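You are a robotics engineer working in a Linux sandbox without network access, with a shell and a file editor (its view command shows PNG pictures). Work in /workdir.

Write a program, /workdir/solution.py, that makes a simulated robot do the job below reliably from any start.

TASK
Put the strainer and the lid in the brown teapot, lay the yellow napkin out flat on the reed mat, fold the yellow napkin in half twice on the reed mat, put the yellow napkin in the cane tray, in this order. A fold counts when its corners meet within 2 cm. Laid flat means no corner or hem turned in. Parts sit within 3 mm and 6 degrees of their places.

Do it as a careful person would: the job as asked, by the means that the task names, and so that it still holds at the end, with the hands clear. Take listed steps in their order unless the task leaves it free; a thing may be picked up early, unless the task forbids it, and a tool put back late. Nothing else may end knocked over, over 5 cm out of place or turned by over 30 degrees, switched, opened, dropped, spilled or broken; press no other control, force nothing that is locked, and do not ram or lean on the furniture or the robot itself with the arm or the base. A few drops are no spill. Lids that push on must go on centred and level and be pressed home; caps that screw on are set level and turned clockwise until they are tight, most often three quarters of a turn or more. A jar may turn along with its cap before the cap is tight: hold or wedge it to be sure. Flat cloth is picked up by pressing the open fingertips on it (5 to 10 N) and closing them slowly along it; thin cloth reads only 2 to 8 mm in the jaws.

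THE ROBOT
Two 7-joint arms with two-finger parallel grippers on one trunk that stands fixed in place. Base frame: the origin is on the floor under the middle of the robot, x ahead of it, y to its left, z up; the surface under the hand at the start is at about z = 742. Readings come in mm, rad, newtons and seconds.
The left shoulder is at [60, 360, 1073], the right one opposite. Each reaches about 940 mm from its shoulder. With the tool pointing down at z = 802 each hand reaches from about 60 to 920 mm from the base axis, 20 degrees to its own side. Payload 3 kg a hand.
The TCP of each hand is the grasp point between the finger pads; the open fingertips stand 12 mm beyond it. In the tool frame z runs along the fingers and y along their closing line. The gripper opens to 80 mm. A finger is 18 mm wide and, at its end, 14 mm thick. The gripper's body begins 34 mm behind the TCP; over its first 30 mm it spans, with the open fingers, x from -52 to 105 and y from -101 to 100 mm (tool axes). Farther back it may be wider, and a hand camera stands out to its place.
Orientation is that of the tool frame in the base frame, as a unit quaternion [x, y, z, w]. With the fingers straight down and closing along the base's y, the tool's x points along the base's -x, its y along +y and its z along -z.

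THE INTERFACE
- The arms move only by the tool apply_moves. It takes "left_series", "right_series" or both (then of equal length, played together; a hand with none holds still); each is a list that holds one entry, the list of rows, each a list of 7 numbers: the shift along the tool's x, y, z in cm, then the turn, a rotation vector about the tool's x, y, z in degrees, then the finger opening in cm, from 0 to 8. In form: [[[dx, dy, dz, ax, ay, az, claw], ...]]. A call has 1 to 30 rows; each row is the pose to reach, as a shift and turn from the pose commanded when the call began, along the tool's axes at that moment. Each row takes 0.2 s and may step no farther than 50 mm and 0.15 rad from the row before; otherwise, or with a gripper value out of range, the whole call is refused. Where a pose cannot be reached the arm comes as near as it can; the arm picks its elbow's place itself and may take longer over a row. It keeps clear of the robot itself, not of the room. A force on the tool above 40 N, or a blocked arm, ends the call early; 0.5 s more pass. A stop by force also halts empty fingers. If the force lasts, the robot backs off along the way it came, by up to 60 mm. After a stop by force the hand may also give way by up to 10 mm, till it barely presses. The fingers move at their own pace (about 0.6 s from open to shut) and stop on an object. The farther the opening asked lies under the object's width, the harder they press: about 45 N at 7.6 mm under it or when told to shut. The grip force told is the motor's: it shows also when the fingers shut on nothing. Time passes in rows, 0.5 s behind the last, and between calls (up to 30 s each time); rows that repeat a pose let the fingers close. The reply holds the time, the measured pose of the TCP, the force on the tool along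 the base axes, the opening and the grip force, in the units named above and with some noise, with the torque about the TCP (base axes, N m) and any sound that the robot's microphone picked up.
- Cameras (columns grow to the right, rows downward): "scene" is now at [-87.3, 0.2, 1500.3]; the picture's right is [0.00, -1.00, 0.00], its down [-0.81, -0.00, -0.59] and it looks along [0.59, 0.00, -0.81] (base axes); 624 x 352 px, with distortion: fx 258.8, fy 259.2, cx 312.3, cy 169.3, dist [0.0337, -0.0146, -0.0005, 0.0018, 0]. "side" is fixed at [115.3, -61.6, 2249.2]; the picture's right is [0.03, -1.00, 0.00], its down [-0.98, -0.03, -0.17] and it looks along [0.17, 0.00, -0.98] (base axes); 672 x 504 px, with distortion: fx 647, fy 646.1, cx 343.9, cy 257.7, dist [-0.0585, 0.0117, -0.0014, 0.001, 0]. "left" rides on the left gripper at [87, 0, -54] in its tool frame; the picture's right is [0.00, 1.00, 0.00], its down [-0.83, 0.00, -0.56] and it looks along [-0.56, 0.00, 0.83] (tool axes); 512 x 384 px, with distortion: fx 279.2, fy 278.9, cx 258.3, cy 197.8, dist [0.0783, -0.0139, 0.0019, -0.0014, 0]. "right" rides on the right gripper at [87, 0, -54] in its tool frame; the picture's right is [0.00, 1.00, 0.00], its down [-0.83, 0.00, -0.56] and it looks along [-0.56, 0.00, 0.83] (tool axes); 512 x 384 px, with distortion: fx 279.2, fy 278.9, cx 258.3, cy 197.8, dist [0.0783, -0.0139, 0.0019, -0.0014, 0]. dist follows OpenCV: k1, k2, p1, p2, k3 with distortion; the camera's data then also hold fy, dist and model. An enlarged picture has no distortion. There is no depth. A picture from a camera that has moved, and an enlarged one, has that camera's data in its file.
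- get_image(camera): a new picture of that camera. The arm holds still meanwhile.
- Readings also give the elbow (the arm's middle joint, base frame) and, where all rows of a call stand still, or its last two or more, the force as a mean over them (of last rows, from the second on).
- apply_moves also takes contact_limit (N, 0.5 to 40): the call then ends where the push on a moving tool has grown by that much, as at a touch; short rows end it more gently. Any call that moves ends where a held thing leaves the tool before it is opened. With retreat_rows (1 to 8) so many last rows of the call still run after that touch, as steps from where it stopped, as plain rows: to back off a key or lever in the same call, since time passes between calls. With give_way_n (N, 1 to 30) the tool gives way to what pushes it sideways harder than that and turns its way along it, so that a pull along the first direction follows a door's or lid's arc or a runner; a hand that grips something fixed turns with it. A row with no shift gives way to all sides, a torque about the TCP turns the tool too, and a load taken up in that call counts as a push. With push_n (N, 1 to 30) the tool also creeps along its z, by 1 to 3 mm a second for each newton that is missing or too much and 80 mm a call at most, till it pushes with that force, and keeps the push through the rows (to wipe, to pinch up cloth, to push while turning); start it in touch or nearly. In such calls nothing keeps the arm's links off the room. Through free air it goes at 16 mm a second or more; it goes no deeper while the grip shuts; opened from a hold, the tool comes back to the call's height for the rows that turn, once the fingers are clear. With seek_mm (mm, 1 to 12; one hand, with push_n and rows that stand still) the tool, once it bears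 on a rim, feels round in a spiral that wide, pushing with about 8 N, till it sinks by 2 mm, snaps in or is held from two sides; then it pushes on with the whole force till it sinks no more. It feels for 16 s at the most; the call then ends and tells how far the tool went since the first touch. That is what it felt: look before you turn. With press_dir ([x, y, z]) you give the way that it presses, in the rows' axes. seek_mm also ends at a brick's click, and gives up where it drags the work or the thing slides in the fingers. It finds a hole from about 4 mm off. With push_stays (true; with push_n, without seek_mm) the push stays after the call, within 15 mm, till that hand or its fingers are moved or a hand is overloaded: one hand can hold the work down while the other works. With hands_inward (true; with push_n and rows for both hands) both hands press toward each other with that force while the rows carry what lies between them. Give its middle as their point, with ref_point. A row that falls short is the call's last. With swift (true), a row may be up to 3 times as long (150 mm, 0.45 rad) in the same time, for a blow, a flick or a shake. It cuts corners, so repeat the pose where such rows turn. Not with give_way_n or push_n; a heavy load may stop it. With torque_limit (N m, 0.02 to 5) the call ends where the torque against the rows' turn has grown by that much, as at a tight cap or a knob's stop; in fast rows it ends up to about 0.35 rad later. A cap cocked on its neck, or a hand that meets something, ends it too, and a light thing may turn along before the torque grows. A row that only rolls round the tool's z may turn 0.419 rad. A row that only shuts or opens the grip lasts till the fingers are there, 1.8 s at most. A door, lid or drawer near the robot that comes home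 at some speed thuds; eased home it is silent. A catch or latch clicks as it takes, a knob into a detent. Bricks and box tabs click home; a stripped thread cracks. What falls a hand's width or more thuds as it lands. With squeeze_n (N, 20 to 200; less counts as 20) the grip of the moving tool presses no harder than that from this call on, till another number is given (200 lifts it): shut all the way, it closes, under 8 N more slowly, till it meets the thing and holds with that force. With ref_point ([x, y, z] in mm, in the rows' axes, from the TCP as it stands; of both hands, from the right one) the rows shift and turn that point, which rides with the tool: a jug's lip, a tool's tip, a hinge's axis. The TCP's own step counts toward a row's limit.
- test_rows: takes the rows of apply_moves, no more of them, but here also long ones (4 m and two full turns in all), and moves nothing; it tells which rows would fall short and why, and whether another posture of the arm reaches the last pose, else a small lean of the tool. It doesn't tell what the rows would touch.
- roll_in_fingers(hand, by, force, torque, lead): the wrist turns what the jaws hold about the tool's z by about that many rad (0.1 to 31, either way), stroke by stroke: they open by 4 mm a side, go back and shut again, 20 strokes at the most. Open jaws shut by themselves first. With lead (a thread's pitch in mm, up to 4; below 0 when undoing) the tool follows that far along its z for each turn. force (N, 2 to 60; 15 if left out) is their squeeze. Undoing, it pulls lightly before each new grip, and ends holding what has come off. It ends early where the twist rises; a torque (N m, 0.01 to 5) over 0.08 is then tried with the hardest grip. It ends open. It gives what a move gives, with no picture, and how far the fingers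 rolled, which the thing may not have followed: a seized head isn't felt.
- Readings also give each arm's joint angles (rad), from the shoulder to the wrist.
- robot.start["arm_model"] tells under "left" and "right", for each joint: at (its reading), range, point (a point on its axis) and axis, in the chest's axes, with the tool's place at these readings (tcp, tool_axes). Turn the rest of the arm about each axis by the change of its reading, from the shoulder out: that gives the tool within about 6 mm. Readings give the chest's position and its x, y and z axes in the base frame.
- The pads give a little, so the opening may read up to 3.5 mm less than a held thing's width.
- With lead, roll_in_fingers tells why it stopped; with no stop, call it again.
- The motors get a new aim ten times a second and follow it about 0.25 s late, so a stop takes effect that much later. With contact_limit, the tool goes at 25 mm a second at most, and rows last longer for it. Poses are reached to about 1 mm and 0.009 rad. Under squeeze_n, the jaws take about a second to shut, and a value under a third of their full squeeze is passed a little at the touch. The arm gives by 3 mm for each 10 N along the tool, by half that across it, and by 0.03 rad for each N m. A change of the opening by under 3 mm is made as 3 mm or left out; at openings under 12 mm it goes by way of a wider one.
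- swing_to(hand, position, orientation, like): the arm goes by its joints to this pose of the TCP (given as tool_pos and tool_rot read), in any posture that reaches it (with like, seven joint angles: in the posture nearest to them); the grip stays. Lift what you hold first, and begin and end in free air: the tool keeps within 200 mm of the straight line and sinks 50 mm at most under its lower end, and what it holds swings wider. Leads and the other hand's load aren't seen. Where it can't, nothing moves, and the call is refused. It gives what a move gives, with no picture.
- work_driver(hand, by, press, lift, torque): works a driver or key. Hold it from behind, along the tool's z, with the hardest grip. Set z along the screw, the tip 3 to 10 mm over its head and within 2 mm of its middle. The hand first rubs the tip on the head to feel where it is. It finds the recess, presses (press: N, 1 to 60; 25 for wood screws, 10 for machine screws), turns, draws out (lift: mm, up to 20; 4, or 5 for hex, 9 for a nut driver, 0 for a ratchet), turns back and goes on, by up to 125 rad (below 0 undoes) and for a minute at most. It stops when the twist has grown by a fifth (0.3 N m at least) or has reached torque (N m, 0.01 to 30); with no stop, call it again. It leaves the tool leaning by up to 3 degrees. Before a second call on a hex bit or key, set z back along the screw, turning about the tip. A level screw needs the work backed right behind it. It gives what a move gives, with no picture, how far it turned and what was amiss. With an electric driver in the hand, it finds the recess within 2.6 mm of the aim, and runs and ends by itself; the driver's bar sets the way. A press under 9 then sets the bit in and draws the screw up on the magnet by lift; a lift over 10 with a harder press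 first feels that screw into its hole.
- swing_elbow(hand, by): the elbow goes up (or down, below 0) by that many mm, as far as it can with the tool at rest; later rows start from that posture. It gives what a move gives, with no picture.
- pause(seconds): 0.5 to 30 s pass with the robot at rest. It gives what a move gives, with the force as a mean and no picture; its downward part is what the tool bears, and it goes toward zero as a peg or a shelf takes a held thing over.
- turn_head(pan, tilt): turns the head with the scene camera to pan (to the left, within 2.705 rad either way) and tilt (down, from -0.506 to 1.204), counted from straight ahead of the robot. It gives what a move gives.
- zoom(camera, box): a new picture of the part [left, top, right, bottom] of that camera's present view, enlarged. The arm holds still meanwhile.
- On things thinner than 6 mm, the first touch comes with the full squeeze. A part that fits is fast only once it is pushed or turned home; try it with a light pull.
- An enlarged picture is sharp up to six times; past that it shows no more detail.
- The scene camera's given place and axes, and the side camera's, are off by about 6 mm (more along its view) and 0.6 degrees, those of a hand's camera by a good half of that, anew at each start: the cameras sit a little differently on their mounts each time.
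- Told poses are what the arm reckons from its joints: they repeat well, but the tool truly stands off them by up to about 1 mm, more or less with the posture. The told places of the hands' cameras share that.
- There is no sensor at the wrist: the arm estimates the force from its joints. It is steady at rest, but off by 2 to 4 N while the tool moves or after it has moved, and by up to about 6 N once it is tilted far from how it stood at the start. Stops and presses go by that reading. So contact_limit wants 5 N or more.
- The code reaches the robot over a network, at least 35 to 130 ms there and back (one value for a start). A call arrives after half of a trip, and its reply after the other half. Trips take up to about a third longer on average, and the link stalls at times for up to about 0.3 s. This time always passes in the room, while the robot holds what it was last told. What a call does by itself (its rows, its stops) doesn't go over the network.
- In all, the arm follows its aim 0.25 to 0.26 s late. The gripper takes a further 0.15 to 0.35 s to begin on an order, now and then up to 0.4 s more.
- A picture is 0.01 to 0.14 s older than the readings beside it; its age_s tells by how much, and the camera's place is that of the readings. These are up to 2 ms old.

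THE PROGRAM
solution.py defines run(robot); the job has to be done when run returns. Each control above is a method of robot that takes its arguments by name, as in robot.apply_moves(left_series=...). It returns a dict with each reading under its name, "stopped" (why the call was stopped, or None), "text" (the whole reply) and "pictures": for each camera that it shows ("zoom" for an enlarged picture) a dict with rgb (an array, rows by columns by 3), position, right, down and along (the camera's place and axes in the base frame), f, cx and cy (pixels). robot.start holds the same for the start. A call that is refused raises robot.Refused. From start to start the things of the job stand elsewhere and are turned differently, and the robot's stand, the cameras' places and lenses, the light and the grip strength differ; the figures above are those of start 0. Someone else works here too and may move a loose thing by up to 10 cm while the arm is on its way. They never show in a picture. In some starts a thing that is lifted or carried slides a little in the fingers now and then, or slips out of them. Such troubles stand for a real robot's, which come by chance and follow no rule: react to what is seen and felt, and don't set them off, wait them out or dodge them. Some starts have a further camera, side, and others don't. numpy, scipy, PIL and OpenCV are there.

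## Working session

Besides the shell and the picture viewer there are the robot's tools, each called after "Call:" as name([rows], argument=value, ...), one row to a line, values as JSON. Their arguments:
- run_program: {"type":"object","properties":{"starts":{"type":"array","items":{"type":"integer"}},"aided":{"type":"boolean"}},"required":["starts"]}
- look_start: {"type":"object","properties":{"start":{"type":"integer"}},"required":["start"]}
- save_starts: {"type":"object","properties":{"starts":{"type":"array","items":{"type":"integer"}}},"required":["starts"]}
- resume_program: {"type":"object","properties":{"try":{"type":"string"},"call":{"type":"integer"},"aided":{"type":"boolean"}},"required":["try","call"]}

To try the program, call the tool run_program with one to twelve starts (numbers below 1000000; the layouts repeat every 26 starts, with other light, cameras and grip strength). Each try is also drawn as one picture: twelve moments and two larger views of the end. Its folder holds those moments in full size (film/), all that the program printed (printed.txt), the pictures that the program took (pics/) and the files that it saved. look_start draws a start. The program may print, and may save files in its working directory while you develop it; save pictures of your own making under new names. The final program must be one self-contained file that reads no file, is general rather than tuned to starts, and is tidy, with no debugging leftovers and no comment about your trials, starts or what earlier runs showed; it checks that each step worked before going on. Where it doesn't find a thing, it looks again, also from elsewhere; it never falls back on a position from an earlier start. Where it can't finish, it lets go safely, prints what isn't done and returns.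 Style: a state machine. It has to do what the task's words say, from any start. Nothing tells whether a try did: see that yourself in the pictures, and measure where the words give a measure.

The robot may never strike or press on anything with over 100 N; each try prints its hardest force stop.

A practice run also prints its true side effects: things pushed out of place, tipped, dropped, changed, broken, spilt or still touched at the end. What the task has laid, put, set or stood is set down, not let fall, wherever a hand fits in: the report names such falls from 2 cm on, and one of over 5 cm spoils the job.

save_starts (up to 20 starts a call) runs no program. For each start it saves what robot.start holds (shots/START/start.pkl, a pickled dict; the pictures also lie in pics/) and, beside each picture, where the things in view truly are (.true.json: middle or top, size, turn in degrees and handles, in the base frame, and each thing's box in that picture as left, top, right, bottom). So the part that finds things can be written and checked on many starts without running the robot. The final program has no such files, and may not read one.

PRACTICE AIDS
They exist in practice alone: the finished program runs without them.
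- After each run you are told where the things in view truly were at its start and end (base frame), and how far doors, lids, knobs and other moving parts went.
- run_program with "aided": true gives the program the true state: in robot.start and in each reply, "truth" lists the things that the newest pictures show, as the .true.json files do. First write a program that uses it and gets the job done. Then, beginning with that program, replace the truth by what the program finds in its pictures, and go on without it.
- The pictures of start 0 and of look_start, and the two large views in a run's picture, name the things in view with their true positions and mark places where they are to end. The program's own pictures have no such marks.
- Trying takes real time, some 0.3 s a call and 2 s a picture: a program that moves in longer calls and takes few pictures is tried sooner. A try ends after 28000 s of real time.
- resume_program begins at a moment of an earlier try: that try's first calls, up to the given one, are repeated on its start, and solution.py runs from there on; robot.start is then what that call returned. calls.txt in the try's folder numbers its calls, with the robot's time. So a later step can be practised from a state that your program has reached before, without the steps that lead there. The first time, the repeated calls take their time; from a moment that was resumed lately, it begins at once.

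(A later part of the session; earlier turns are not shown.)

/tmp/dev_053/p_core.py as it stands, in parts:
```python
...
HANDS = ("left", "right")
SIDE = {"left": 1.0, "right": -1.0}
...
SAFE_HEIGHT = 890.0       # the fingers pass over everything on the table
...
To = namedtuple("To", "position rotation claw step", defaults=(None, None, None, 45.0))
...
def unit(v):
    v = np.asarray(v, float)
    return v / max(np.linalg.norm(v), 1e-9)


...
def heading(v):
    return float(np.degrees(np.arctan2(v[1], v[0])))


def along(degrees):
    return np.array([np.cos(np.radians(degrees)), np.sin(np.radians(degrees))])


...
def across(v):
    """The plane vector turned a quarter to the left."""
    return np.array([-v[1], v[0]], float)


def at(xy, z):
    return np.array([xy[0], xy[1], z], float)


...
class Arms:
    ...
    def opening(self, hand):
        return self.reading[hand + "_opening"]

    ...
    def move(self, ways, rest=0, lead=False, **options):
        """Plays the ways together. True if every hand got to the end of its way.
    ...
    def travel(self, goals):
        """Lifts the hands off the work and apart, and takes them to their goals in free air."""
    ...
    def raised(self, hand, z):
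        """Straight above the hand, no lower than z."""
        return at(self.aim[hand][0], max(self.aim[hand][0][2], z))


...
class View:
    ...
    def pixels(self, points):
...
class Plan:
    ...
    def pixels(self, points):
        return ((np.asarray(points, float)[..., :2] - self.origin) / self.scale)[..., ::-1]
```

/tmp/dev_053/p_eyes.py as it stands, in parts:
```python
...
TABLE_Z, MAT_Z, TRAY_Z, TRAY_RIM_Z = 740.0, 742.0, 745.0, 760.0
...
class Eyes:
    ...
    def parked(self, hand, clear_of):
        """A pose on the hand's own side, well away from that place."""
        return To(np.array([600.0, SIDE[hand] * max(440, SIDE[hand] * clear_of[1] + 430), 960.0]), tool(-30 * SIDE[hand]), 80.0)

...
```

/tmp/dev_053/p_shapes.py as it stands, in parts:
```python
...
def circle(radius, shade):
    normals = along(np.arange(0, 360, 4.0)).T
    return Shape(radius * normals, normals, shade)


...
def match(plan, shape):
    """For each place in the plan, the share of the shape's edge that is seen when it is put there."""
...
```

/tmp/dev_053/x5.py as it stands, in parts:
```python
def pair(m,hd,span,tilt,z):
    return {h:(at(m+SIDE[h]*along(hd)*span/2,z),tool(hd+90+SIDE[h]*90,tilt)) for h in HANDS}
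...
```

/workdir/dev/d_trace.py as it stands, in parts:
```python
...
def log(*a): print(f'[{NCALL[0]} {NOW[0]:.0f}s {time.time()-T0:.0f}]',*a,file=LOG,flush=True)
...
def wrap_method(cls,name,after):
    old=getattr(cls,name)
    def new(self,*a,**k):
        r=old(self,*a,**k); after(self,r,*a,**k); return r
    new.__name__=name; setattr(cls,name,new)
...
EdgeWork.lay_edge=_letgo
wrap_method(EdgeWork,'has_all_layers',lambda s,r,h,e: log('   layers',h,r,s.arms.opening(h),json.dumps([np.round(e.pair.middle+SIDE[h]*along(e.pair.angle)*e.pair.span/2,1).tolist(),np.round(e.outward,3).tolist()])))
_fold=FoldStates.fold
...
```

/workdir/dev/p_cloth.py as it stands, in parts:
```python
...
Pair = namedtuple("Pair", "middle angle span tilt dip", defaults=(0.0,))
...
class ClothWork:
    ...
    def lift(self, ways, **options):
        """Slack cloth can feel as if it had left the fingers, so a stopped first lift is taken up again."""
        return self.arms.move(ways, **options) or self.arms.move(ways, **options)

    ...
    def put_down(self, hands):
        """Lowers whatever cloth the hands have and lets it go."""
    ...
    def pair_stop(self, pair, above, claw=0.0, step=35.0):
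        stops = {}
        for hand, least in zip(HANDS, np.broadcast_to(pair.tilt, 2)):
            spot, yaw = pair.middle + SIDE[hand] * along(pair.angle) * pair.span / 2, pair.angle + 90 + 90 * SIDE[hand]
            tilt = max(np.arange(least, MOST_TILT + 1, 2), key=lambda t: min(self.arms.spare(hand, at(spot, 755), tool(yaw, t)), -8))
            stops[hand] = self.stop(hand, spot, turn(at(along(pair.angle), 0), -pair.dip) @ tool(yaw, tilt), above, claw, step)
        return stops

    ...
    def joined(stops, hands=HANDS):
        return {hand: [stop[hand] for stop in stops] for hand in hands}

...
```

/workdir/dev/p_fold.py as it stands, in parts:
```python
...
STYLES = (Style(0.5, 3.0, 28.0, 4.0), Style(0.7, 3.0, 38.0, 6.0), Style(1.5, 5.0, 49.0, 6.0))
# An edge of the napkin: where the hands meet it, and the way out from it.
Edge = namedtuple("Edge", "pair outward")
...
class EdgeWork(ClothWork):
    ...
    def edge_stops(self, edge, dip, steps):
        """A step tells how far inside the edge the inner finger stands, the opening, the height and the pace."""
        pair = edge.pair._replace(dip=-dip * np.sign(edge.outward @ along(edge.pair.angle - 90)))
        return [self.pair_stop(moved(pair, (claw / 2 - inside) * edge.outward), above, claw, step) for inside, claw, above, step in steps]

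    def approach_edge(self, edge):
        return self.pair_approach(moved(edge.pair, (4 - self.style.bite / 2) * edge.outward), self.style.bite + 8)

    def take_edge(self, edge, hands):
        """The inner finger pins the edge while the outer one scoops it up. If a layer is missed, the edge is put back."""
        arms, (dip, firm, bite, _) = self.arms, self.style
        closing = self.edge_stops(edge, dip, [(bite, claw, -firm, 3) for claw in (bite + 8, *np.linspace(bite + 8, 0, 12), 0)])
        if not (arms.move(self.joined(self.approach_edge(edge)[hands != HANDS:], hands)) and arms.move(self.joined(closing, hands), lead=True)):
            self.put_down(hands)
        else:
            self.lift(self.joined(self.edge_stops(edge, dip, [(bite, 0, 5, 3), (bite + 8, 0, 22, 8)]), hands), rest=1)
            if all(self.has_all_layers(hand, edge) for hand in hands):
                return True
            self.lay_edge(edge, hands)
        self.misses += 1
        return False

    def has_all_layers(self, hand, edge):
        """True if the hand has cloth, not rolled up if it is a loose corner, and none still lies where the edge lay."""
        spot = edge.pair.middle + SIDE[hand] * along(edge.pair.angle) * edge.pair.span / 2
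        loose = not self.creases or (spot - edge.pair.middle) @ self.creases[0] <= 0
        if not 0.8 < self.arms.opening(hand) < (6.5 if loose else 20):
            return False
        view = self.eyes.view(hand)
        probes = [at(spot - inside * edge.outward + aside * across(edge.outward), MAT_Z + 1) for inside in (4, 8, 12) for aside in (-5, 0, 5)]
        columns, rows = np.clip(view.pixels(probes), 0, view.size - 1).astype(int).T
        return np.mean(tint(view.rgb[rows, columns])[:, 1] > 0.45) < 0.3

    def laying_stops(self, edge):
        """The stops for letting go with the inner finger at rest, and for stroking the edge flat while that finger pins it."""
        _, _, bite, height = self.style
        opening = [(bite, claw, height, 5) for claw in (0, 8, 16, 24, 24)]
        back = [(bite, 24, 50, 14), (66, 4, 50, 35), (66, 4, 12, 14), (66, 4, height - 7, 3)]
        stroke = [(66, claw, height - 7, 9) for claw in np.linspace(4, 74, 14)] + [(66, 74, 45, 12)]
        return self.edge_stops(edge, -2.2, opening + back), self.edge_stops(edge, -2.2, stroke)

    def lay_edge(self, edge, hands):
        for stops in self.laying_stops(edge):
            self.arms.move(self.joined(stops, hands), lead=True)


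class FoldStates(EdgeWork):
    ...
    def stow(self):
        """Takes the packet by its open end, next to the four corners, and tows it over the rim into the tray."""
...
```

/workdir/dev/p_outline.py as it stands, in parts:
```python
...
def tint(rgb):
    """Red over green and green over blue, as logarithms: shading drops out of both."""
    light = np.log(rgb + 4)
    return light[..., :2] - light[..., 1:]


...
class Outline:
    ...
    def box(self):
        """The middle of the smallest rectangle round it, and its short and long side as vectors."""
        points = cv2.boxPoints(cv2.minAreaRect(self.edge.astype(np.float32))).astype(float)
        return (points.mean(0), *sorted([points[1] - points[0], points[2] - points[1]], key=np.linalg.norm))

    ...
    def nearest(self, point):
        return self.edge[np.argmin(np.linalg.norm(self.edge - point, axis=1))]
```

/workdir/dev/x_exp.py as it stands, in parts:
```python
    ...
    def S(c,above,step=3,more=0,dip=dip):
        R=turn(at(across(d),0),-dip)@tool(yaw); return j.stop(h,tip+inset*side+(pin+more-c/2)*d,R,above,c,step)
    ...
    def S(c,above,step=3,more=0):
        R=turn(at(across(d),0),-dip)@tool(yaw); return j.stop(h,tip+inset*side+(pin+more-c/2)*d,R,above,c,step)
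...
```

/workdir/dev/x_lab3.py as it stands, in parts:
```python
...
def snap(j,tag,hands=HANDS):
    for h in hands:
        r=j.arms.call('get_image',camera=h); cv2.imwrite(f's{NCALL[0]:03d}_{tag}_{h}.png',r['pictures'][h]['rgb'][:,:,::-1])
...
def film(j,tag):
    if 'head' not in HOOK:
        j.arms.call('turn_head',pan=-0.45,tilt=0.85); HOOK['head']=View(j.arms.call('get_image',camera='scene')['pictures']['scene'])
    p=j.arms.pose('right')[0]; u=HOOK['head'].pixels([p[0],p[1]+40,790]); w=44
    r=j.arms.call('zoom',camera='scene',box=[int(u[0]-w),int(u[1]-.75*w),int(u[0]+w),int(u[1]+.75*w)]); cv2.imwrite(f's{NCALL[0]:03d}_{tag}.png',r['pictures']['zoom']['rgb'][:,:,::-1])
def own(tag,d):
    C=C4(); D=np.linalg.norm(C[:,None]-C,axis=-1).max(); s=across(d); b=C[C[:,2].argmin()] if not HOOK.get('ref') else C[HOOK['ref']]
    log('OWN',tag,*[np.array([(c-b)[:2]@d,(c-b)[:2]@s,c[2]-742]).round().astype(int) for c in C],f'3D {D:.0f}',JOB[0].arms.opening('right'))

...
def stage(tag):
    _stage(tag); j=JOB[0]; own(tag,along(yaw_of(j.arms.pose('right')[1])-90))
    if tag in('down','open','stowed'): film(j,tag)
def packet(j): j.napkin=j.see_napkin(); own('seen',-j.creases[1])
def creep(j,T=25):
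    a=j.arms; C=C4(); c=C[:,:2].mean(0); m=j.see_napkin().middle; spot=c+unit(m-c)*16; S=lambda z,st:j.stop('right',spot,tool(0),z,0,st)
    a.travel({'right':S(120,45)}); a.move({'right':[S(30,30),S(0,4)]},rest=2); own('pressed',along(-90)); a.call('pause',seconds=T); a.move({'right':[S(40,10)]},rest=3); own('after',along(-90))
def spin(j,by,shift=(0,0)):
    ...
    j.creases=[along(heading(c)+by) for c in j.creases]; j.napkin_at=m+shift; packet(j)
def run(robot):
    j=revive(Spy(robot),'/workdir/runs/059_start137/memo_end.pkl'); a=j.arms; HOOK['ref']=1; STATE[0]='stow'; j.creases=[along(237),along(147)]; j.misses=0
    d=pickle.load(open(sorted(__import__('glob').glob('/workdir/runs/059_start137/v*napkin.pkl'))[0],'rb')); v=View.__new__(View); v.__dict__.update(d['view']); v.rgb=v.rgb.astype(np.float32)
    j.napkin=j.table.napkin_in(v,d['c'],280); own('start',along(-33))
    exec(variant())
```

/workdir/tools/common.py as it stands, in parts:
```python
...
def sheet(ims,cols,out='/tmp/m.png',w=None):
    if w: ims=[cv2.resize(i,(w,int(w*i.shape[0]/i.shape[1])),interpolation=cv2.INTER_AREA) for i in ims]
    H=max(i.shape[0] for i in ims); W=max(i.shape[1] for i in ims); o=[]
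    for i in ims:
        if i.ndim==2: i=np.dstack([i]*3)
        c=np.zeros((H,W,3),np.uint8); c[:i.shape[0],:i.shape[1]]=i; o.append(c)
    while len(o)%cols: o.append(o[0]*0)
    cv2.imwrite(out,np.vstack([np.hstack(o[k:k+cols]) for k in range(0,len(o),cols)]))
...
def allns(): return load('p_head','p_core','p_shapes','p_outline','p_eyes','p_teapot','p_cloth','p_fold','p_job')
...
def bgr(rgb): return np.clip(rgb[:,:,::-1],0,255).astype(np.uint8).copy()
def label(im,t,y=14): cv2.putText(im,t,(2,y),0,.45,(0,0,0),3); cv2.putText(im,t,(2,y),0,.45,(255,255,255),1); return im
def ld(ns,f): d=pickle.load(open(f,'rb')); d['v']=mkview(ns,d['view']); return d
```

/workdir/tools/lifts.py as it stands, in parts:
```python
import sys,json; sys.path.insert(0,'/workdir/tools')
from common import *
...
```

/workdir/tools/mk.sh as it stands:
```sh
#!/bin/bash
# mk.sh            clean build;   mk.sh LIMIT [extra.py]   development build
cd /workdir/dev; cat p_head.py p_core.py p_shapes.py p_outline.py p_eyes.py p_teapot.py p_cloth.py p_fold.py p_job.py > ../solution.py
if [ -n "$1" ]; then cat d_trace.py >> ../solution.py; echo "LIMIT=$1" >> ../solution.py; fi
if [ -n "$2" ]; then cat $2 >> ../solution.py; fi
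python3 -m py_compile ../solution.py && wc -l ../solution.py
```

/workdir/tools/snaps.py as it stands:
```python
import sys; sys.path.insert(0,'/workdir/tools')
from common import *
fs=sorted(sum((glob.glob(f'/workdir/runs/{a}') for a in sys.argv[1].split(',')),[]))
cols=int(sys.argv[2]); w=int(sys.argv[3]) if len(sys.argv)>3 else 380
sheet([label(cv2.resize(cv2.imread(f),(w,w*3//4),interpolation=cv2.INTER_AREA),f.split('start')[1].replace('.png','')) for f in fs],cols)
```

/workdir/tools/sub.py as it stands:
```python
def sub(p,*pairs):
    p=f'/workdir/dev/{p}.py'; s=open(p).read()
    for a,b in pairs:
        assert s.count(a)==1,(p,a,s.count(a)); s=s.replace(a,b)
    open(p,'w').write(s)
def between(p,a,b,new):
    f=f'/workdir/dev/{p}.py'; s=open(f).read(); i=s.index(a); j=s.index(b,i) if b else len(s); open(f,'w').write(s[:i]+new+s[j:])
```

View /tmp/m.png

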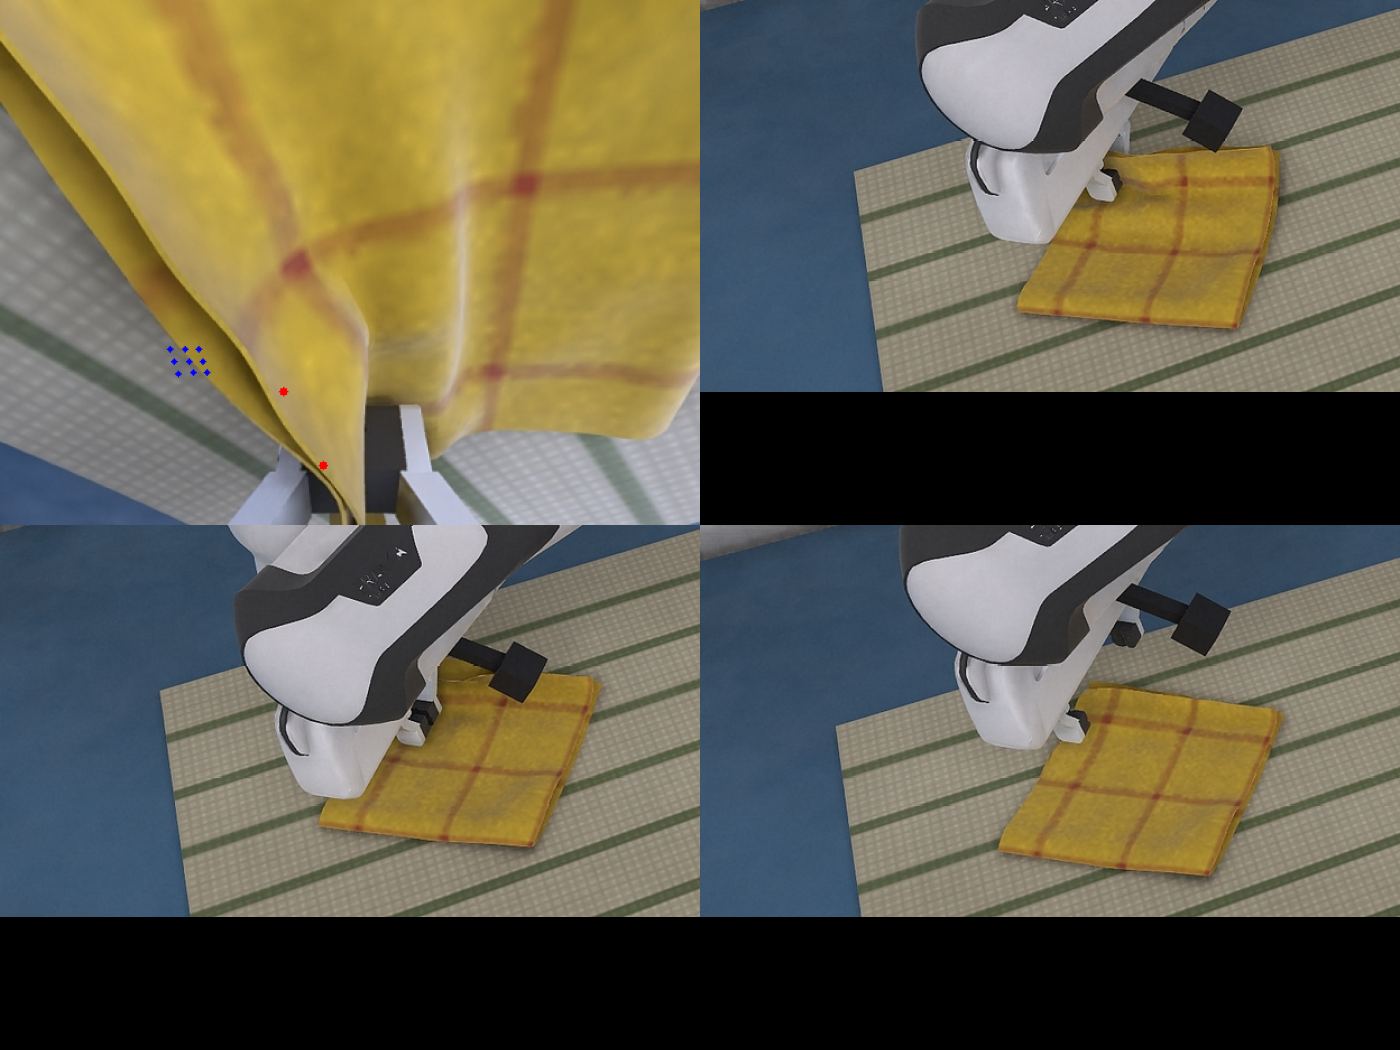

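```bash
cd /workdir; cat > /tmp/e.py <<'E'
import sys; sys.path.insert(0,'/workdir/tools')
from sub import *
between('p_fold','    def take_edge(','    def laying_stops(','''    def take_edge(self, edge, hands):
        """The inner finger pins the edge while the outer one scoops it up. If a layer is missed, the edge is put back."""
        arms, (dip, firm, bite, _) = self.arms, self.style
        down = self.approach_edge(edge)[hands != HANDS:]
        closing = self.edge_stops(edge, dip, [(bite, claw, -firm, 3) for claw in (bite + 8, *np.linspace(bite + 8, 0, 12), 0)])
        if arms.move(self.joined(down, hands)) and arms.move(self.joined(closing, hands), lead=True):
            spots = {h: edge.pair.middle + SIDE[h] * along(edge.pair.angle) * edge.pair.span / 2 for h in hands}
            loose = [h for h in hands if not self.creases or (spots[h] - edge.pair.middle) @ self.creases[0] <= 0]
            if not any(self.layer_left(h, spots[h], edge.outward) for h in loose):
                self.lift(self.joined(self.edge_stops(edge, dip, [(bite, 0, 5, 3), (bite + 8, 0, 22, 8)]), hands), rest=1)
                if all(0.8 < arms.opening(h) and (h not in loose or arms.opening(h) < ROLLED_UP) for h in hands):
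                    return True
            self.lay_edge(edge, hands)
        self.put_down(hands)
        self.misses += 1
        return False

    def layer_left(self, hand, spot, outward):
        """True if cloth still lies at this spot of the edge after the outer finger has swept over it."""
        view = self.eyes.view(hand)
        probes = [at(spot - inside * outward + aside * across(outward), MAT_Z + 1) for inside in (3, 6, 9) for aside in (-4, 0, 4)]
        columns, rows = np.clip(view.pixels(probes), 0, view.size - 1).astype(int).T
        return np.mean(tint(view.rgb[rows, columns])[:, 1] > 0.45) > 0.3

''')
sub('p_fold',("# An edge of the napkin: where","ROLLED_UP = 6.5           # loose corners that read thicker in the jaws would slip out\n# An edge of the napkin: where"))
sub('d_trace',("wrap_method(EdgeWork,'has_all_layers',lambda s,r,h,e: log('   layers',h,r,s.arms.opening(h),json.dumps([np.round(e.pair.middle+SIDE[h]*along(e.pair.angle)*e.pair.span/2,1).tolist(),np.round(e.outward,3).tolist()])))",
 "wrap_method(EdgeWork,'layer_left',lambda s,r,h,p,o: log('   left',h,r,s.arms.opening(h),json.dumps([np.round(p,1).tolist(),np.round(o,3).tolist()])))"))
sub('x_lab3',("a.travel({'right':S(120,45)}); a.move({'right':[S(30,30)","a.travel({'right':S(120,45),'left':j.eyes.parked('left',m)}); a.move({'right':[S(30,30)"),
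 ("def run(robot):","def put(**k): globals().update(k)\ndef sty(**k): put(STYLES=(*STYLES[:2],STYLES[2]._replace(**k)))\ndef go(j): log(j.stow().__name__); snap(j,'end',['right'])\ndef run(robot):"))
E
python3 /tmp/e.py
cat > tools/probe.py <<'E'
import sys,json; sys.path.insert(0,'/workdir/tools')
from common import *
ns=allns(); ims=[]
for run in sys.argv[1].split(','):
  for r in sorted(glob.glob(f'/workdir/runs/{run}_*')):
    for l in open(r+'/log.txt'):
        m=re.match(r'\[(\d+) .*   left (\w+) (\w+) (\S+) (.*)',l)
        if not m: continue
        f=glob.glob(f'{r}/v{int(m[1]):04d}_*_{m[2]}.pkl')
        if not f or not any(k in f[0] for k in sys.argv[2].split(',')): continue
        d=ld(ns,f[0]); v=d['v']; im=bgr(v.rgb); spot,o=map(np.array,json.loads(m[5]))
        for i in(3,6,9):
            for a in(-4,0,4): cv2.circle(im,tuple(map(int,v.pixels(ns['at'](spot-i*o+a*ns['across'](o),743)))),2,(255,0,0),-1)
        for c in d['truth']['yellow napkin']['own_corners']: cv2.circle(im,tuple(map(int,v.pixels(np.array(c,float)))),3,(0,0,255),-1)
        im=im[140:,96:416].copy(); label(im,f"{r.split('start')[1]} {d['state']} {m[2]} {m[3]} {m[4]}"); ims.append(im)
sheet(ims,min(len(ims),6))
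E
echo "put(ASIDE=60.,SKEW=22.);sty(bite=43.);go(j);creep(j)" > dev/queue.txt; tools/mk.sh 900 x_lab3.py
```

```text
1757 ../solution.py
```

Call:
resume_program(try="059_start137", call=170, aided=true)

```text
start 137: the program ran to its end; ended at 364 s after 22 calls; force stops 0; side effects: none; picture: runs/077_start137/film.png
truly, at the start (base frame, mm): teapot strainer middle [672.0, 234.0, 768.0], turned -63.0 degrees; brown teapot lid middle [681.0, 424.0, 756.0], turned 13.0 degrees; yellow napkin middle [468.0, 339.0, 760.0], its own corners [[391.0, 335.0, 741.0], [465.0, 270.0, 741.0], [586.0, 335.0, 741.0], [418.0, 376.0, 759.0]], 22% lying open; reed mat top [565.0, -20.0, 742.0], turned 0.0 degrees; tea tray top [547.0, -370.0, 745.0], turned -90.0 degrees; brown teapot middle [670.0, -370.0, 785.0], turned -90.0 degrees; cane tray middle [547.0, -370.0, 751.0], turned -90.0 degrees
truly, at the end (base frame, mm): teapot strainer middle [669.0, -373.0, 808.0], turned -65.0 degrees; brown teapot lid middle [669.0, -373.0, 846.0], turned 13.0 degrees; yellow napkin middle [510.0, -320.0, 754.0], its own corners [[549.0, -407.0, 746.0], [574.0, -179.0, 743.0], [552.0, -428.0, 750.0], [550.0, -427.0, 750.0]], 25% lying open; reed mat top [565.0, -20.0, 742.0], turned 0.0 degrees; tea tray top [547.0, -370.0, 745.0], turned -90.0 degrees; cane tray middle [547.0, -370.0, 751.0], turned -90.0 degrees; brown teapot middle [670.0, -370.0, 785.0], turned -90.0 degrees
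```

```bash
cd /workdir; grep -v STAGE runs/077*/log.txt | cut -c1-220; python3 tools/probe.py 077 stow; cp /tmp/m.png runs/077_start137/s000_probe.png; python3 tools/snaps.py '077*/s0*.png' 3 500
```

```text
[1 297s 2] OWN start [5 2 4] [0 0 1] [-8  3  9] [-2  1 14] 3D 14 79.9
[1 297s 2] VARIANT put(ASIDE=60.,SKEW=22.);sty(bite=43.);go(j);creep(j)
[5 306s 33]    left right False 3.0 [[722.9, 12.4], [0.81, -0.586]]
[6 308s 45]    lift True [(2.6, 22.2)] open 0.26 near 33 all 49 [[690, 50, 761], [714, 36, 743], [690, 51, 782], [690, 50, 783]]
[6 308s 45] OWN scooped [-28  -3  19] [0 0 1] [-28  -2  40] [-28  -3  41] 3D 49 2.6
[8 318s 97] OWN down [228 -25  10] [0 0 1] [227 -22  31] [227 -25  32] 3D 231 3.0
[12 323s 121] OWN open [234 -24   3] [0 0 1] [241 -21  25] [241 -23  23] 3D 243 3.6
[14 328s 150] OWN stowed [228 -26   4] [0 0 1] [249 -24   8] [249 -26   8] 3D 250 74.2
[15 328s 151] check_stowed
[18 331s 157] NAPKIN after  area 25 box [146.2 251.9] flaws  open 0.25 near 229 all 250 [[549, -407, 746], [574, -179, 743], [551, -428, 750], [549, -428, 750]] 
[20 336s 168] OWN pressed [228 -25   3] [0 0 1] [249 -22   9] [248 -24   8] 3D 250 0.0
[22 364s 306] OWN after [228 -25   4] [0 0 1] [249 -22   8] [248 -24   8] 3D 250 0.0
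```

View /tmp/m.png

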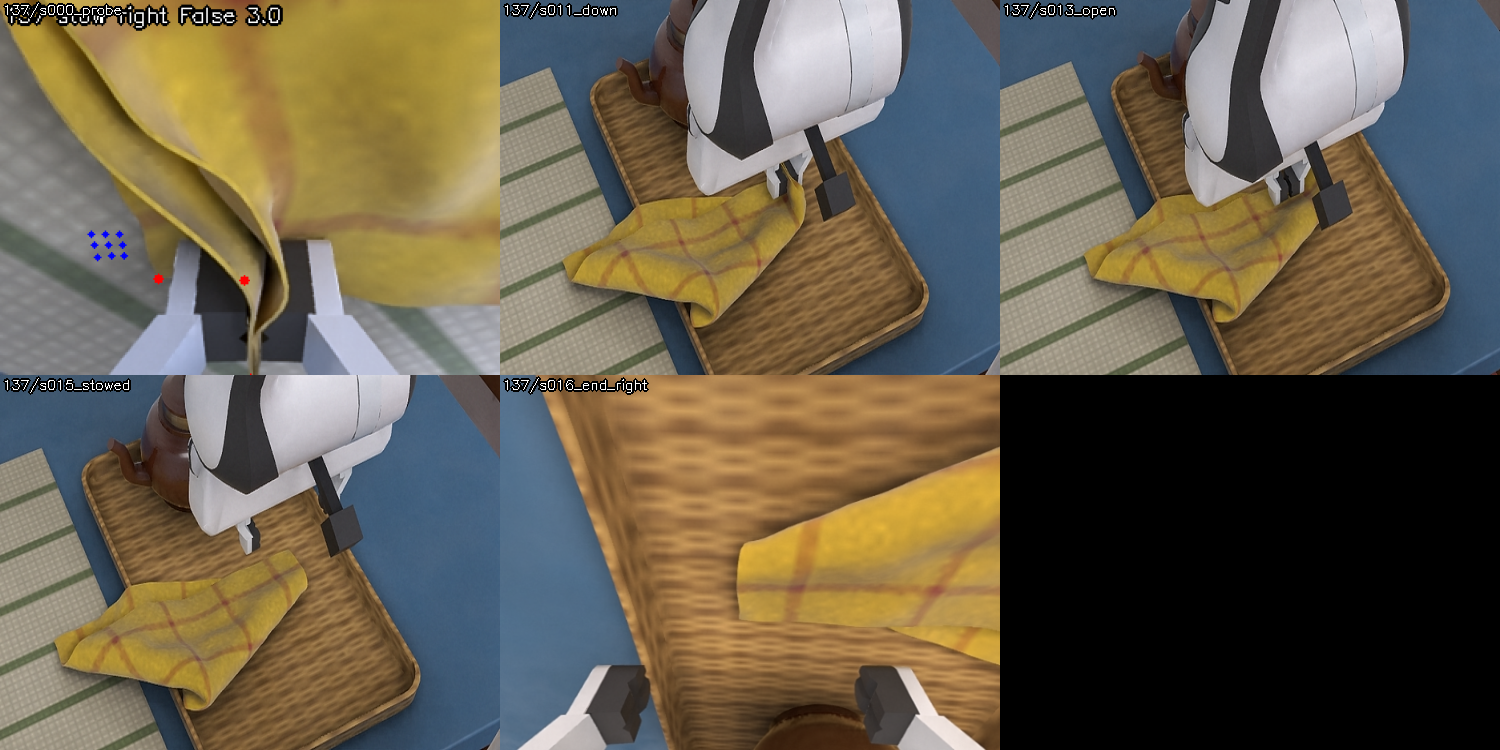

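```bash
cd /workdir; for r in 068 069 070 071 072; do echo == $r; grep -h "VARIANT\|OWN" runs/${r}*/log.txt | cut -c1-170 | sed 's/^\[[^]]*\]//'; done; for r in 060 061 062 063 064 065 066; do echo == $r; grep -h "VARIANT\|OWN" runs/${r}*/log.txt | cut -c1-170| sed 's/^\[[^]]*\]//' | head -14; done
```

```text
== 068
 VARIANT release='x',tow=140,tail=((165,140,20),(118,137,12),(115,115,10),(95,95,10),(70,76,12),(42,54,15),(15,28,15),(0,9,8))
 OWN start [5 2 4] [0 0 1] [-8  3  9] [-2  1 14] 3D 14 48.8
 OWN shut [5 1 4] [0 0 1] [-7  3  9] [-1  0 14] 3D 14 10.2
 OWN lift [5 2 4] [0 0 1] [-10   3   9] [-2  0 14] 3D 15 8.9
 OWN tow8 [17  2  7] [0 0 9] [27 11 30] [30  2 17] 3D 36 6.3
 OWN tow9 [16  3 10] [ 0  0 13] [28 12 34] [30  3 19] 3D 37 6.3
 OWN tow10 [ 7  3 19] [ 0  0 19] [-2  7 34] [10 -2 27] 3D 18 5.9
 OWN tow11 [13  2  1] [0 0 6] [ 5  6 18] [17 -4  9] 3D 19 5.9
 OWN tow12 [9 3 1] [0 0 5] [ 4  6 21] [17 -3 12] 3D 21 5.9
 OWN tow13 [11  5 11] [ 0  0 11] [-4  7 25] [11 -2 24] 3D 21 5.9
 OWN tow14 [ 0  4 14] [0 0 4] [-14   6  12] [-5 -2 19] 3D 17 5.9
 OWN tow15 [3 4 8] [0 0 4] [-15   6  13] [-4 -2 18] 3D 19 5.9
 OWN tow16 [3 4 8] [0 0 4] [-15   7  12] [-4 -2 18] 3D 19 5.9
 OWN opened [3 4 8] [0 0 4] [-15   7  13] [-4 -2 18] 3D 19 24.1
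 OWN away [3 4 8] [0 0 4] [-15   7  13] [-4 -2 18] 3D 19 24.1
== 069
 VARIANT release='x',aside=45,tow=70
 OWN start [5 2 4] [0 0 1] [-8  3  9] [-2  1 14] 3D 14 48.8
 OWN shut [5 2 4] [0 0 1] [-7  3  9] [-1  2 14] 3D 13 10.6
 OWN lift [5 1 4] [0 0 1] [-9  4  9] [-2  1 14] 3D 15 4.3
 OWN tow8 [5 1 5] [0 0 1] [-11   3   6] [-2  0 14] 3D 16 4.0
 OWN tow9 [4 2 5] [0 0 1] [-13   2   7] [-2  0 14] 3D 17 4.0
 OWN tow10 [ 4  3 12] [0 0 8] [-14   1  28] [ 3 -2 28] 3D 24 4.0
 OWN tow11 [1 2 8] [0 0 4] [-19   0  12] [-8  0 18] 3D 21 4.0
 OWN tow12 [2 3 8] [0 0 4] [-19   0  13] [-8  0 18] 3D 22 4.0
 OWN tow13 [2 3 8] [0 0 4] [-19   0  13] [-7  0 18] 3D 22 4.0
 OWN opened [2 2 8] [0 0 4] [-16   2  12] [-8  0 18] 3D 18 23.8
 OWN away [2 2 8] [0 0 4] [-16   2  12] [-8  0 18] 3D 18 23.8
== 070
 VARIANT release='x',aside=25,tow=70
 OWN start [5 2 4] [0 0 1] [-8  3  9] [-2  1 14] 3D 14 48.8
 OWN shut [5 2 4] [0 0 1] [-7  3  8] [-1  2 14] 3D 13 10.6
 OWN lift [5 1 4] [0 0 1] [-9  2  9] [-3  0 14] 3D 15 9.6
 OWN tow8 [5 2 4] [0 0 1] [-11   3   8] [-3  1 14] 3D 17 5.0
 OWN tow9 [4 2 4] [0 0 1] [-12   3   9] [-4  0 14] 3D 17 5.0
 OWN tow10 [3 2 4] [0 0 1] [-9  4 21] [ 3  0 19] 3D 22 5.0
 OWN tow11 [0 3 8] [0 0 4] [-18   4  12] [-10   0  18] 3D 20 5.0
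 OWN tow12 [0 2 8] [0 0 4] [-18   4  12] [-11   0  18] 3D 20 5.0
 OWN tow13 [0 2 8] [0 0 4] [-18   4  12] [-11   0  18] 3D 20 5.0
 OWN opened [1 2 8] [0 0 4] [-17   4  12] [-10   0  18] 3D 19 23.8
 OWN away [1 2 8] [0 0 4] [-17   4  12] [-10   0  18] 3D 19 23.8
== 071
 VARIANT release='x',more=14,tow=165,tail=((165,165,20),(100,165,12),(100,135,10),(92,115,10),(78,92,12),(58,66,15),(36,42,15),(15,22,15),(0,9,8))
 OWN start [5 2 4] [0 0 1] [-8  3  9] [-2  1 14] 3D 14 48.8
 OWN shut [5 1 4] [0 0 1] [-8  3  9] [-1  0 14] 3D 14 9.9
 OWN lift [5 2 4] [0 0 1] [-10   2   9] [-3  0 14] 3D 16 8.9
 OWN tow8 [15  1 33] [ 0  0 35] [24  8 56] [28  0 44] 3D 33 6.3
 OWN tow9 [17  1 36] [ 0  0 38] [28  8 58] [30  0 46] 3D 35 6.3
 OWN tow10 [17  1 36] [ 0  0 39] [28  8 58] [31  0 45] 3D 35 6.3
 OWN tow11 [15  1  6] [0 0 8] [25  9 28] [29  1 16] 3D 33 6.3
 OWN tow12 [17  1  4] [0 0 3] [33  7 12] [38 -2  4] 3D 38 5.9
 OWN tow13 [20  7  4] [0 0 6] [55 12  4] [44  1  5] 3D 56 5.9
 OWN tow14 [26 16  4] [0 0 4] [71 20  4] [58  8  6] 3D 74 5.9
 OWN tow15 [29 16  3] [0 0 3] [66 20 11] [53  9 14] 3D 69 5.9
 OWN tow16 [33 16  4] [0 0 3] [55 20 13] [43  8 14] 3D 59 5.9
 OWN tow17 [35 18  5] [0 0 3] [46 21 14] [52 13 15] 3D 55 5.9
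 OWN opened [35 18  5] [0 0 3] [47 21 12] [52 13 13] 3D 55 24.1
 OWN away [35 18  5] [0 0 3] [47 21 12] [52 13 13] 3D 55 24.1
== 072
 VARIANT release='x',press=((22,2,8,-3),)
 OWN before [5 2 4] [0 0 1] [-8  3  9] [-2  1 14] 3D 14 3.6
 OWN pressed [5 1 4] [0 0 1] [-8  3  9] [-1  0 14] 3D 14 3.6
 OWN swept [5 2 4] [0 0 1] [-8  3  8] [-2  1 14] 3D 13 79.5
 OWN up [5 2 4] [0 0 1] [-8  3  9] [-2  1 14] 3D 14 79.9
 OWN start [5 2 4] [0 0 1] [-8  3  9] [-2  1 14] 3D 14 48.8
 OWN shut [5 2 4] [0 0 1] [-7  3  9] [-2  1 14] 3D 13 9.9
 OWN lift [5 1 4] [0 0 1] [-10   2   9] [-4  0 14] 3D 16 8.6
 OWN tow8 [5 1 4] [0 0 1] [-11   4   4] [-2  0 13] 3D 16 5.0
 OWN tow9 [5 2 3] [0 0 1] [-11   3   4] [-2  0 13] 3D 16 5.0
 OWN tow10 [ 4  3 19] [ 0  0 13] [-12   4  28] [-1  0 31] 3D 20 5.0
 OWN tow11 [2 2 8] [0 0 4] [-15   3  12] [-7 -2 18] 3D 17 5.0
 OWN tow12 [2 1 8] [0 0 4] [-16   2  12] [-7 -2 18] 3D 18 5.0
 OWN tow13 [2 2 8] [0 0 4] [-16   3  13] [-7 -2 18] 3D 19 5.0
 OWN opened [2 1 8] [0 0 4] [-16   2  13] [-7 -2 18] 3D 19 24.1
 OWN away [2 1 8] [0 0 4] [-16   2  13] [-7 -2 18] 3D 19 24.1
== 060
 VARIANT release='pin'
 OWN start [5 2 4] [0 0 1] [-8  3  9] [-2  1 14] 3D 14 48.8
 OWN shut [5 3 4] [0 0 1] [-7  3  9] [-1  2 14] 3D 14 10.2
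 OWN lift [6 2 4] [0 0 1] [-10   2   9] [-1  0 14] 3D 17 8.6
 OWN tow8 [5 1 4] [0 0 1] [-12   5   9] [-3  0 14] 3D 18 6.3
 OWN tow9 [5 2 3] [0 0 1] [-10   4   3] [-2  0 13] 3D 15 6.3
 OWN tow10 [ 5  3 13] [0 0 7] [-9  6 26] [ 3  0 27] 3D 22 6.3
 OWN tow11 [ 1  2 10] [0 0 4] [-15   4  12] [-7 -1 19] 3D 17 6.3
 OWN tow12 [2 1 8] [0 0 4] [-15   4  12] [-7 -2 18] 3D 18 6.3
 OWN tow13 [1 1 8] [0 0 4] [-16   4  12] [-8 -1 18] 3D 18 6.3
 OWN pressed [1 2 8] [0 0 3] [-15   4  12] [-7 -1 18] 3D 18 6.3
 OWN opened [1 2 8] [0 0 3] [-16   3  12] [-8 -1 18] 3D 19 53.8
 OWN away [1 2 8] [0 0 4] [-16   4  12] [-8 -1 18] 3D 18 54.1
== 061
 VARIANT side2=1,release='pin'
 OWN start [5 2 4] [0 0 1] [-8  3  9] [-2  1 14] 3D 14 48.8
 OWN shut [6 2 4] [0 0 1] [-8  3  8] [-1  0 14] 3D 15 4.0
 OWN lift [5 1 3] [0 0 1] [-7  3  5] [-1  0 13] 3D 13 3.6
 OWN tow8 [6 1 2] [0 0 1] [-6  5  3] [2 1 9] 3D 13 3.6
 OWN tow9 [6 1 2] [0 0 1] [-3  7  1] [ 2  3 10] 3D 11 3.6
 OWN tow10 [ 7 -9  5] [0 0 4] [ 0 -5  7] [ 5 -9 10] 3D 12 3.6
 OWN tow11 [  8 -10   6] [0 0 4] [ 0 -7 10] [  5 -11  13] 3D 15 3.6
 OWN tow12 [  7 -10   8] [0 0 4] [-1 -8 14] [  2 -12  17] 3D 18 3.6
 OWN tow13 [  8 -10   8] [0 0 4] [ -1 -10  15] [  2 -12  18] 3D 19 3.6
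 OWN pressed [  9 -10   8] [0 0 4] [ 0 -9 15] [  3 -12  18] 3D 19 3.6
 OWN opened [  8 -10   8] [0 0 4] [ -1 -11  15] [  2 -13  18] 3D 19 53.5
 OWN away [  8 -10   8] [0 0 4] [ -1 -10  15] [  2 -12  18] 3D 19 54.1
== 062
 VARIANT bite=30,firm=3,release='free'
 OWN start [5 2 4] [0 0 1] [-8  3  9] [-2  1 14] 3D 14 39.3
 OWN shut [5 2 4] [0 0 1] [-7  3  9] [-1  1 14] 3D 13 2.6
 OWN lift [4 3 4] [0 0 1] [-12   3   8] [-1  0 14] 3D 16 2.6
 OWN tow8 [5 2 4] [0 0 1] [-24  14   5] [-1  1 14] 3D 31 2.6
 OWN tow9 [5 3 4] [0 0 1] [-26  13   1] [-1  1 14] 3D 33 2.6
 OWN tow10 [ 1  3 11] [0 0 4] [-36  15   4] [-12   2  20] 3D 40 2.6
 OWN tow11 [4 2 8] [0 0 4] [-35  19  12] [-4  0 18] 3D 43 2.6
 OWN tow12 [3 2 8] [0 0 4] [-35  21  11] [-4  1 18] 3D 43 2.6
 OWN tow13 [4 1 8] [0 0 4] [-35  22  11] [-4  0 17] 3D 44 2.6
 OWN opened [4 1 8] [0 0 4] [-34  23  11] [-4  0 18] 3D 44 23.8
 OWN away [4 1 8] [0 0 4] [-34  23  11] [-4  0 18] 3D 44 23.8
== 063
 VARIANT tow=45,release='free',tail=((150,42,20),(100,42,18),(50,40,15),(20,25,15),(0,9,8))
 OWN start [5 2 4] [0 0 1] [-8  3  9] [-2  1 14] 3D 14 48.8
 OWN shut [5 1 4] [0 0 1] [-7  3  9] [-1  1 14] 3D 14 10.2
 OWN lift [5 2 4] [0 0 1] [-10   3   9] [-3  0 14] 3D 15 8.9
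 OWN tow8 [5 1 4] [0 0 1] [-11   6   9] [-2  0 14] 3D 17 6.3
 OWN tow9 [5 1 4] [0 0 1] [-11   7   9] [-2  1 14] 3D 18 6.3
 OWN tow10 [3 1 4] [0 0 1] [-13   6   5] [-5  0 13] 3D 17 6.3
 OWN tow11 [-3  2 29] [ 0  0 27] [-5  5 17] [-11   1  26] 3D 13 6.3
 OWN tow12 [1 2 8] [0 0 4] [-17   5  12] [-8  0 18] 3D 19 6.3
 OWN tow13 [1 2 8] [0 0 4] [-17   6  12] [-8  0 18] 3D 20 6.3
 OWN opened [1 1 8] [0 0 4] [-17   5  12] [-8  0 18] 3D 19 24.1
 OWN away [1 1 8] [0 0 4] [-17   5  12] [-8  0 18] 3D 19 24.1
== 064
 VARIANT tow=40,release='free',tail=((135,34,20),(100,12,14),(60,10,15),(30,10,15),(0,9,15))
 OWN start [5 2 4] [0 0 1] [-8  3  9] [-2  1 14] 3D 14 48.8
 OWN shut [6 2 4] [0 0 1] [-7  3  9] [-1  1 14] 3D 14 10.2
 OWN lift [5 2 4] [0 0 1] [-10   2   9] [-3  0 14] 3D 16 8.6
 OWN tow8 [6 1 4] [0 0 1] [-11   6   9] [-2  0 14] 3D 18 6.6
 OWN tow9 [6 1 4] [0 0 1] [-11   5   9] [-2  0 14] 3D 18 6.6
 OWN tow10 [5 1 4] [0 0 1] [-12   4   5] [-3 -1 14] 3D 17 6.6
 OWN tow11 [4 4 4] [0 0 1] [-7  7 28] [ 6  1 23] 3D 29 6.6
 OWN tow12 [-2  3 24] [ 0  0 22] [-7  6 12] [-7  1 24] 3D 14 6.6
 OWN tow13 [1 3 8] [0 0 4] [-16   5  11] [-7  0 18] 3D 18 6.6
 OWN opened [1 3 8] [0 0 4] [-16   6  11] [-7  1 17] 3D 18 24.4
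 OWN away [1 3 8] [0 0 4] [-16   6  11] [-7  1 17] 3D 18 24.4
== 065
 VARIANT side2=1,tow=45,release='free',tail=((150,42,20),(100,42,18),(50,40,15),(20,25,15),(0,9,8))
 OWN start [5 2 4] [0 0 1] [-8  3  9] [-2  1 14] 3D 14 48.8
 OWN shut [5 1 4] [0 0 1] [-9  4  9] [-2  1 14] 3D 15 10.9
 OWN lift [5 1 4] [0 0 1] [-6  2  8] [-1  0 14] 3D 13 10.2
 OWN tow8 [ 6  0 10] [0 0 1] [ -6 -76   6] [  0 -77  11] 3D 78 10.6
 OWN tow9 [ 6  0 10] [0 0 1] [ 12 -81   6] [ 17 -81  11] 3D 83 10.6
 OWN tow10 [ 5  1 10] [0 0 1] [ 24 -85   7] [ 29 -84  10] 3D 89 10.6
 OWN tow11 [ 6  0 11] [0 0 1] [ 34 -90  31] [ 37 -90  32] 3D 102 10.6
 OWN tow12 [7 0 9] [0 0 1] [ 36 -87  19] [ 40 -86  20] 3D 97 10.6
 OWN tow13 [7 3 4] [0 0 1] [ 40 -85  14] [ 44 -84  15] 3D 96 10.6
 OWN opened [7 3 5] [0 0 1] [ 41 -84  13] [ 45 -83  15] 3D 95 24.4
 OWN away [7 3 5] [0 0 1] [ 41 -84  13] [ 45 -83  15] 3D 95 24.4
== 066
 VARIANT release='x',pics=False,strokes=((15,40,1),(-15,40,1),(-15,40,-2))
 OWN start [5 2 4] [0 0 1] [-8  3  9] [-2  1 14] 3D 14 48.8
 OWN shut [5 1 4] [0 0 1] [-7  3  9] [-1  1 14] 3D 14 10.2
 OWN lift [5 2 4] [0 0 1] [-10   3   9] [-3  0 14] 3D 15 8.9
 OWN tow8 [6 1 3] [0 0 1] [-10   6   3] [-1  0 13] 3D 17 6.3
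 OWN tow9 [5 2 3] [0 0 1] [-11   6   3] [-3  1 13] 3D 16 6.3
 OWN tow10 [6 2 9] [0 0 4] [-7  6 25] [ 5  0 25] 3D 23 6.3
 OWN tow11 [-1  2 14] [0 0 4] [-15   6  11] [-7  0 18] 3D 18 6.3
 OWN tow12 [2 2 8] [0 0 4] [-15   6  12] [-7  0 18] 3D 18 6.3
 OWN tow13 [1 2 8] [0 0 4] [-16   5  12] [-8  0 18] 3D 19 6.3
 OWN opened [2 2 8] [0 0 4] [-16   6  12] [-8  0 18] 3D 19 24.1
 OWN away [2 2 8] [0 0 4] [-16   6  12] [-8  0 18] 3D 19 24.1
 OWN down [2 2 9] [0 0 4] [-20   8  12] [-8  0 19] 3D 23 4.3
 OWN stroked [0 2 6] [0 0 3] [-5  3  7] [ 1 -2 16] 3D 13 75.9
```

```bash
cd /workdir; cat > /tmp/e.py <<'E'
import sys; sys.path.insert(0,'/workdir/tools')
from sub import *
sub('x_lab3',("def run(robot):",'''def flip(j,bite=40,creep=.2,hang=118,tail=((175,116,20),(135,105,15),(100,80,15),(60,45,15),(20,20,15),(0,8,8)),aside=0,lay=True):
    a=j.arms; t=j.table; H=HANDS[1:]; sty(bite=float(bite))
    middle,*sides=j.napkin.box(); asd,f=(min((sign*unit(side) for side in sides for sign in(1,-1)),key=c.dot) for c in j.creases); side=np.sign(asd@across(f))
    near=Edge(Pair(j.napkin.nearest(middle-74*f+aside*asd),heading(f)+90,0.,0.),-f); L=along(t.tray_yaw); d=-across(L)
    far=Edge(Pair(t.tray+(side*aside-52)*L+78*d,t.tray_yaw,0.,0.),d)
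    a.travel({'right':j.approach_edge(near)[1]['right'],'left':j.eyes.parked('left',middle)}); a.move(j.joined(j.approach_edge(near)[1:],H)); w=bite+8
    a.move(j.joined(j.edge_stops(near,1.5,[(bite+creep*(w-c),c,-5,3) for c in(w,*np.linspace(w,0,12),0)]),H),lead=True); b=bite+creep*w
    j.lift(j.joined(j.edge_stops(near,1.5,[(b,0,5,3),(b+5,0,24,8)]),H),rest=1); own('lift',f)
    a.move(j.joined(j.edge_stops(near,0,[(b+15,0,55,15),(b+40,0,90,15),(b+75,0,hang,15),(b+90,0,hang+8,15)]),H),rest=1); own('hang',f); film(j,'hang')
    end=far.pair.middle-bite*d
    a.move(j.joined([j.pair_stop(far.pair._replace(middle=end-210*d),hang+4,step=20)],H),rest=1); own('turned',d); film(j,'turned')
    for k,(back,above,step) in enumerate(tail):
        a.move(j.joined([j.pair_stop(far.pair._replace(middle=end-back*d),above,step=step)],H)); own(f'tow{k}',d); k in(1,2,3) and film(j,f'tow{k}')
    if lay: j.lay_edge(far,H)
    else: a.move(j.joined(j.laying_stops(far)[0][:6],H),lead=True)
    a.move({'right':[To(a.raised('right',SAFE_HEIGHT+30),step=25)]}); own('away',d); snap(j,'away',H)
def run(robot):'''),("    if tag in('down','open','stowed'): film(j,tag)\n",""))
E
python3 /tmp/e.py; echo "flip(j)" > dev/queue.txt; tools/mk.sh 900 x_lab3.py
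```

```text
1772 ../solution.py
```

Call:
resume_program(try="059_start137", call=170, aided=true)

```text
start 137: the program ran to its end; ended at 336 s after 24 calls; force stops 0; side effects: none; picture: runs/078_start137/film.png
truly, at the start (base frame, mm): teapot strainer middle [672.0, 234.0, 768.0], turned -63.0 degrees; brown teapot lid middle [681.0, 424.0, 756.0], turned 13.0 degrees; yellow napkin middle [468.0, 339.0, 760.0], its own corners [[391.0, 335.0, 741.0], [465.0, 270.0, 741.0], [586.0, 335.0, 741.0], [418.0, 376.0, 759.0]], 22% lying open; reed mat top [565.0, -20.0, 742.0], turned 0.0 degrees; tea tray top [547.0, -370.0, 745.0], turned -90.0 degrees; brown teapot middle [670.0, -370.0, 785.0], turned -90.0 degrees; cane tray middle [547.0, -370.0, 751.0], turned -90.0 degrees
truly, at the end (base frame, mm): teapot strainer middle [669.0, -373.0, 808.0], turned -65.0 degrees; brown teapot lid middle [669.0, -373.0, 846.0], turned 13.0 degrees; yellow napkin middle [504.0, -363.0, 749.0], its own corners [[592.0, -299.0, 746.0], [504.0, -303.0, 752.0], [577.0, -314.0, 749.0], [570.0, -295.0, 746.0]], 26% lying open; reed mat top [565.0, -20.0, 742.0], turned 0.0 degrees; tea tray top [547.0, -370.0, 745.0], turned -90.0 degrees; cane tray middle [547.0, -370.0, 751.0], turned -90.0 degrees; brown teapot middle [670.0, -370.0, 785.0], turned -90.0 degrees
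```

```bash
cd /workdir; grep -v STAGE runs/078*/log.txt | cut -c1-160; python3 tools/snaps.py '078*/s0*.png' 3 500
```

```text
[1 297s 2] OWN start [5 2 4] [0 0 1] [-8  3  9] [-2  1 14] 3D 14 79.9
[1 297s 2] VARIANT flip(j)
[5 310s 53]    lift True [(6.3, 13.6)] open 0.22 near 9 all 14 [[743, 17, 746], [737, 19, 743], [733, 25, 751], [738, 19, 756]]
[5 310s 53] OWN lift [6 2 4] [0 0 1] [-7  3  9] [ 1  1 14] 3D 14 6.3
[6 313s 67] OWN hang [39 11  5] [0 0 1] [37 12 19] [46  8 10] 3D 47 6.3
[10 318s 93] OWN turned [20 33  2] [0 0 1] [70 31 17] [73 29  6] 3D 79 6.6
[12 319s 98] OWN tow0 [29 67  4] [0 0 1] [88 53  8] [63 54  1] 3D 103 6.6
[13 320s 103] OWN tow1 [31 88  1] [0 0 1] [49 72 10] [31 67  1] 3D 93 6.6
[15 321s 109] OWN tow2 [26 90  1] [0 0 4] [41 75 12] [29 70  1] 3D 94 6.6
[17 323s 119] OWN tow3 [13 94 17] [ 0  0 39] [27 76  6] [11 71 21] 3D 97 6.6
[19 324s 126] OWN tow4 [18 92  4] [ 0  0 15] [33 76  7] [14 70  4] 3D 94 6.6
[20 325s 132] OWN tow5 [19 92  4] [ 0  0 11] [33 76  7] [15 71  4] 3D 94 7.3
[20 325s 132] OWN down [19 92  4] [ 0  0 11] [33 76  7] [15 71  4] 3D 94 7.3
[21 330s 151] OWN open [ 3 87  4] [ 0  0 11] [17 71  7] [-2 65  4] 3D 87 3.6
[23 336s 182] OWN away [-4 88  4] [ 0  0 10] [11 73  7] [-8 66  4] 3D 88 73.9
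```

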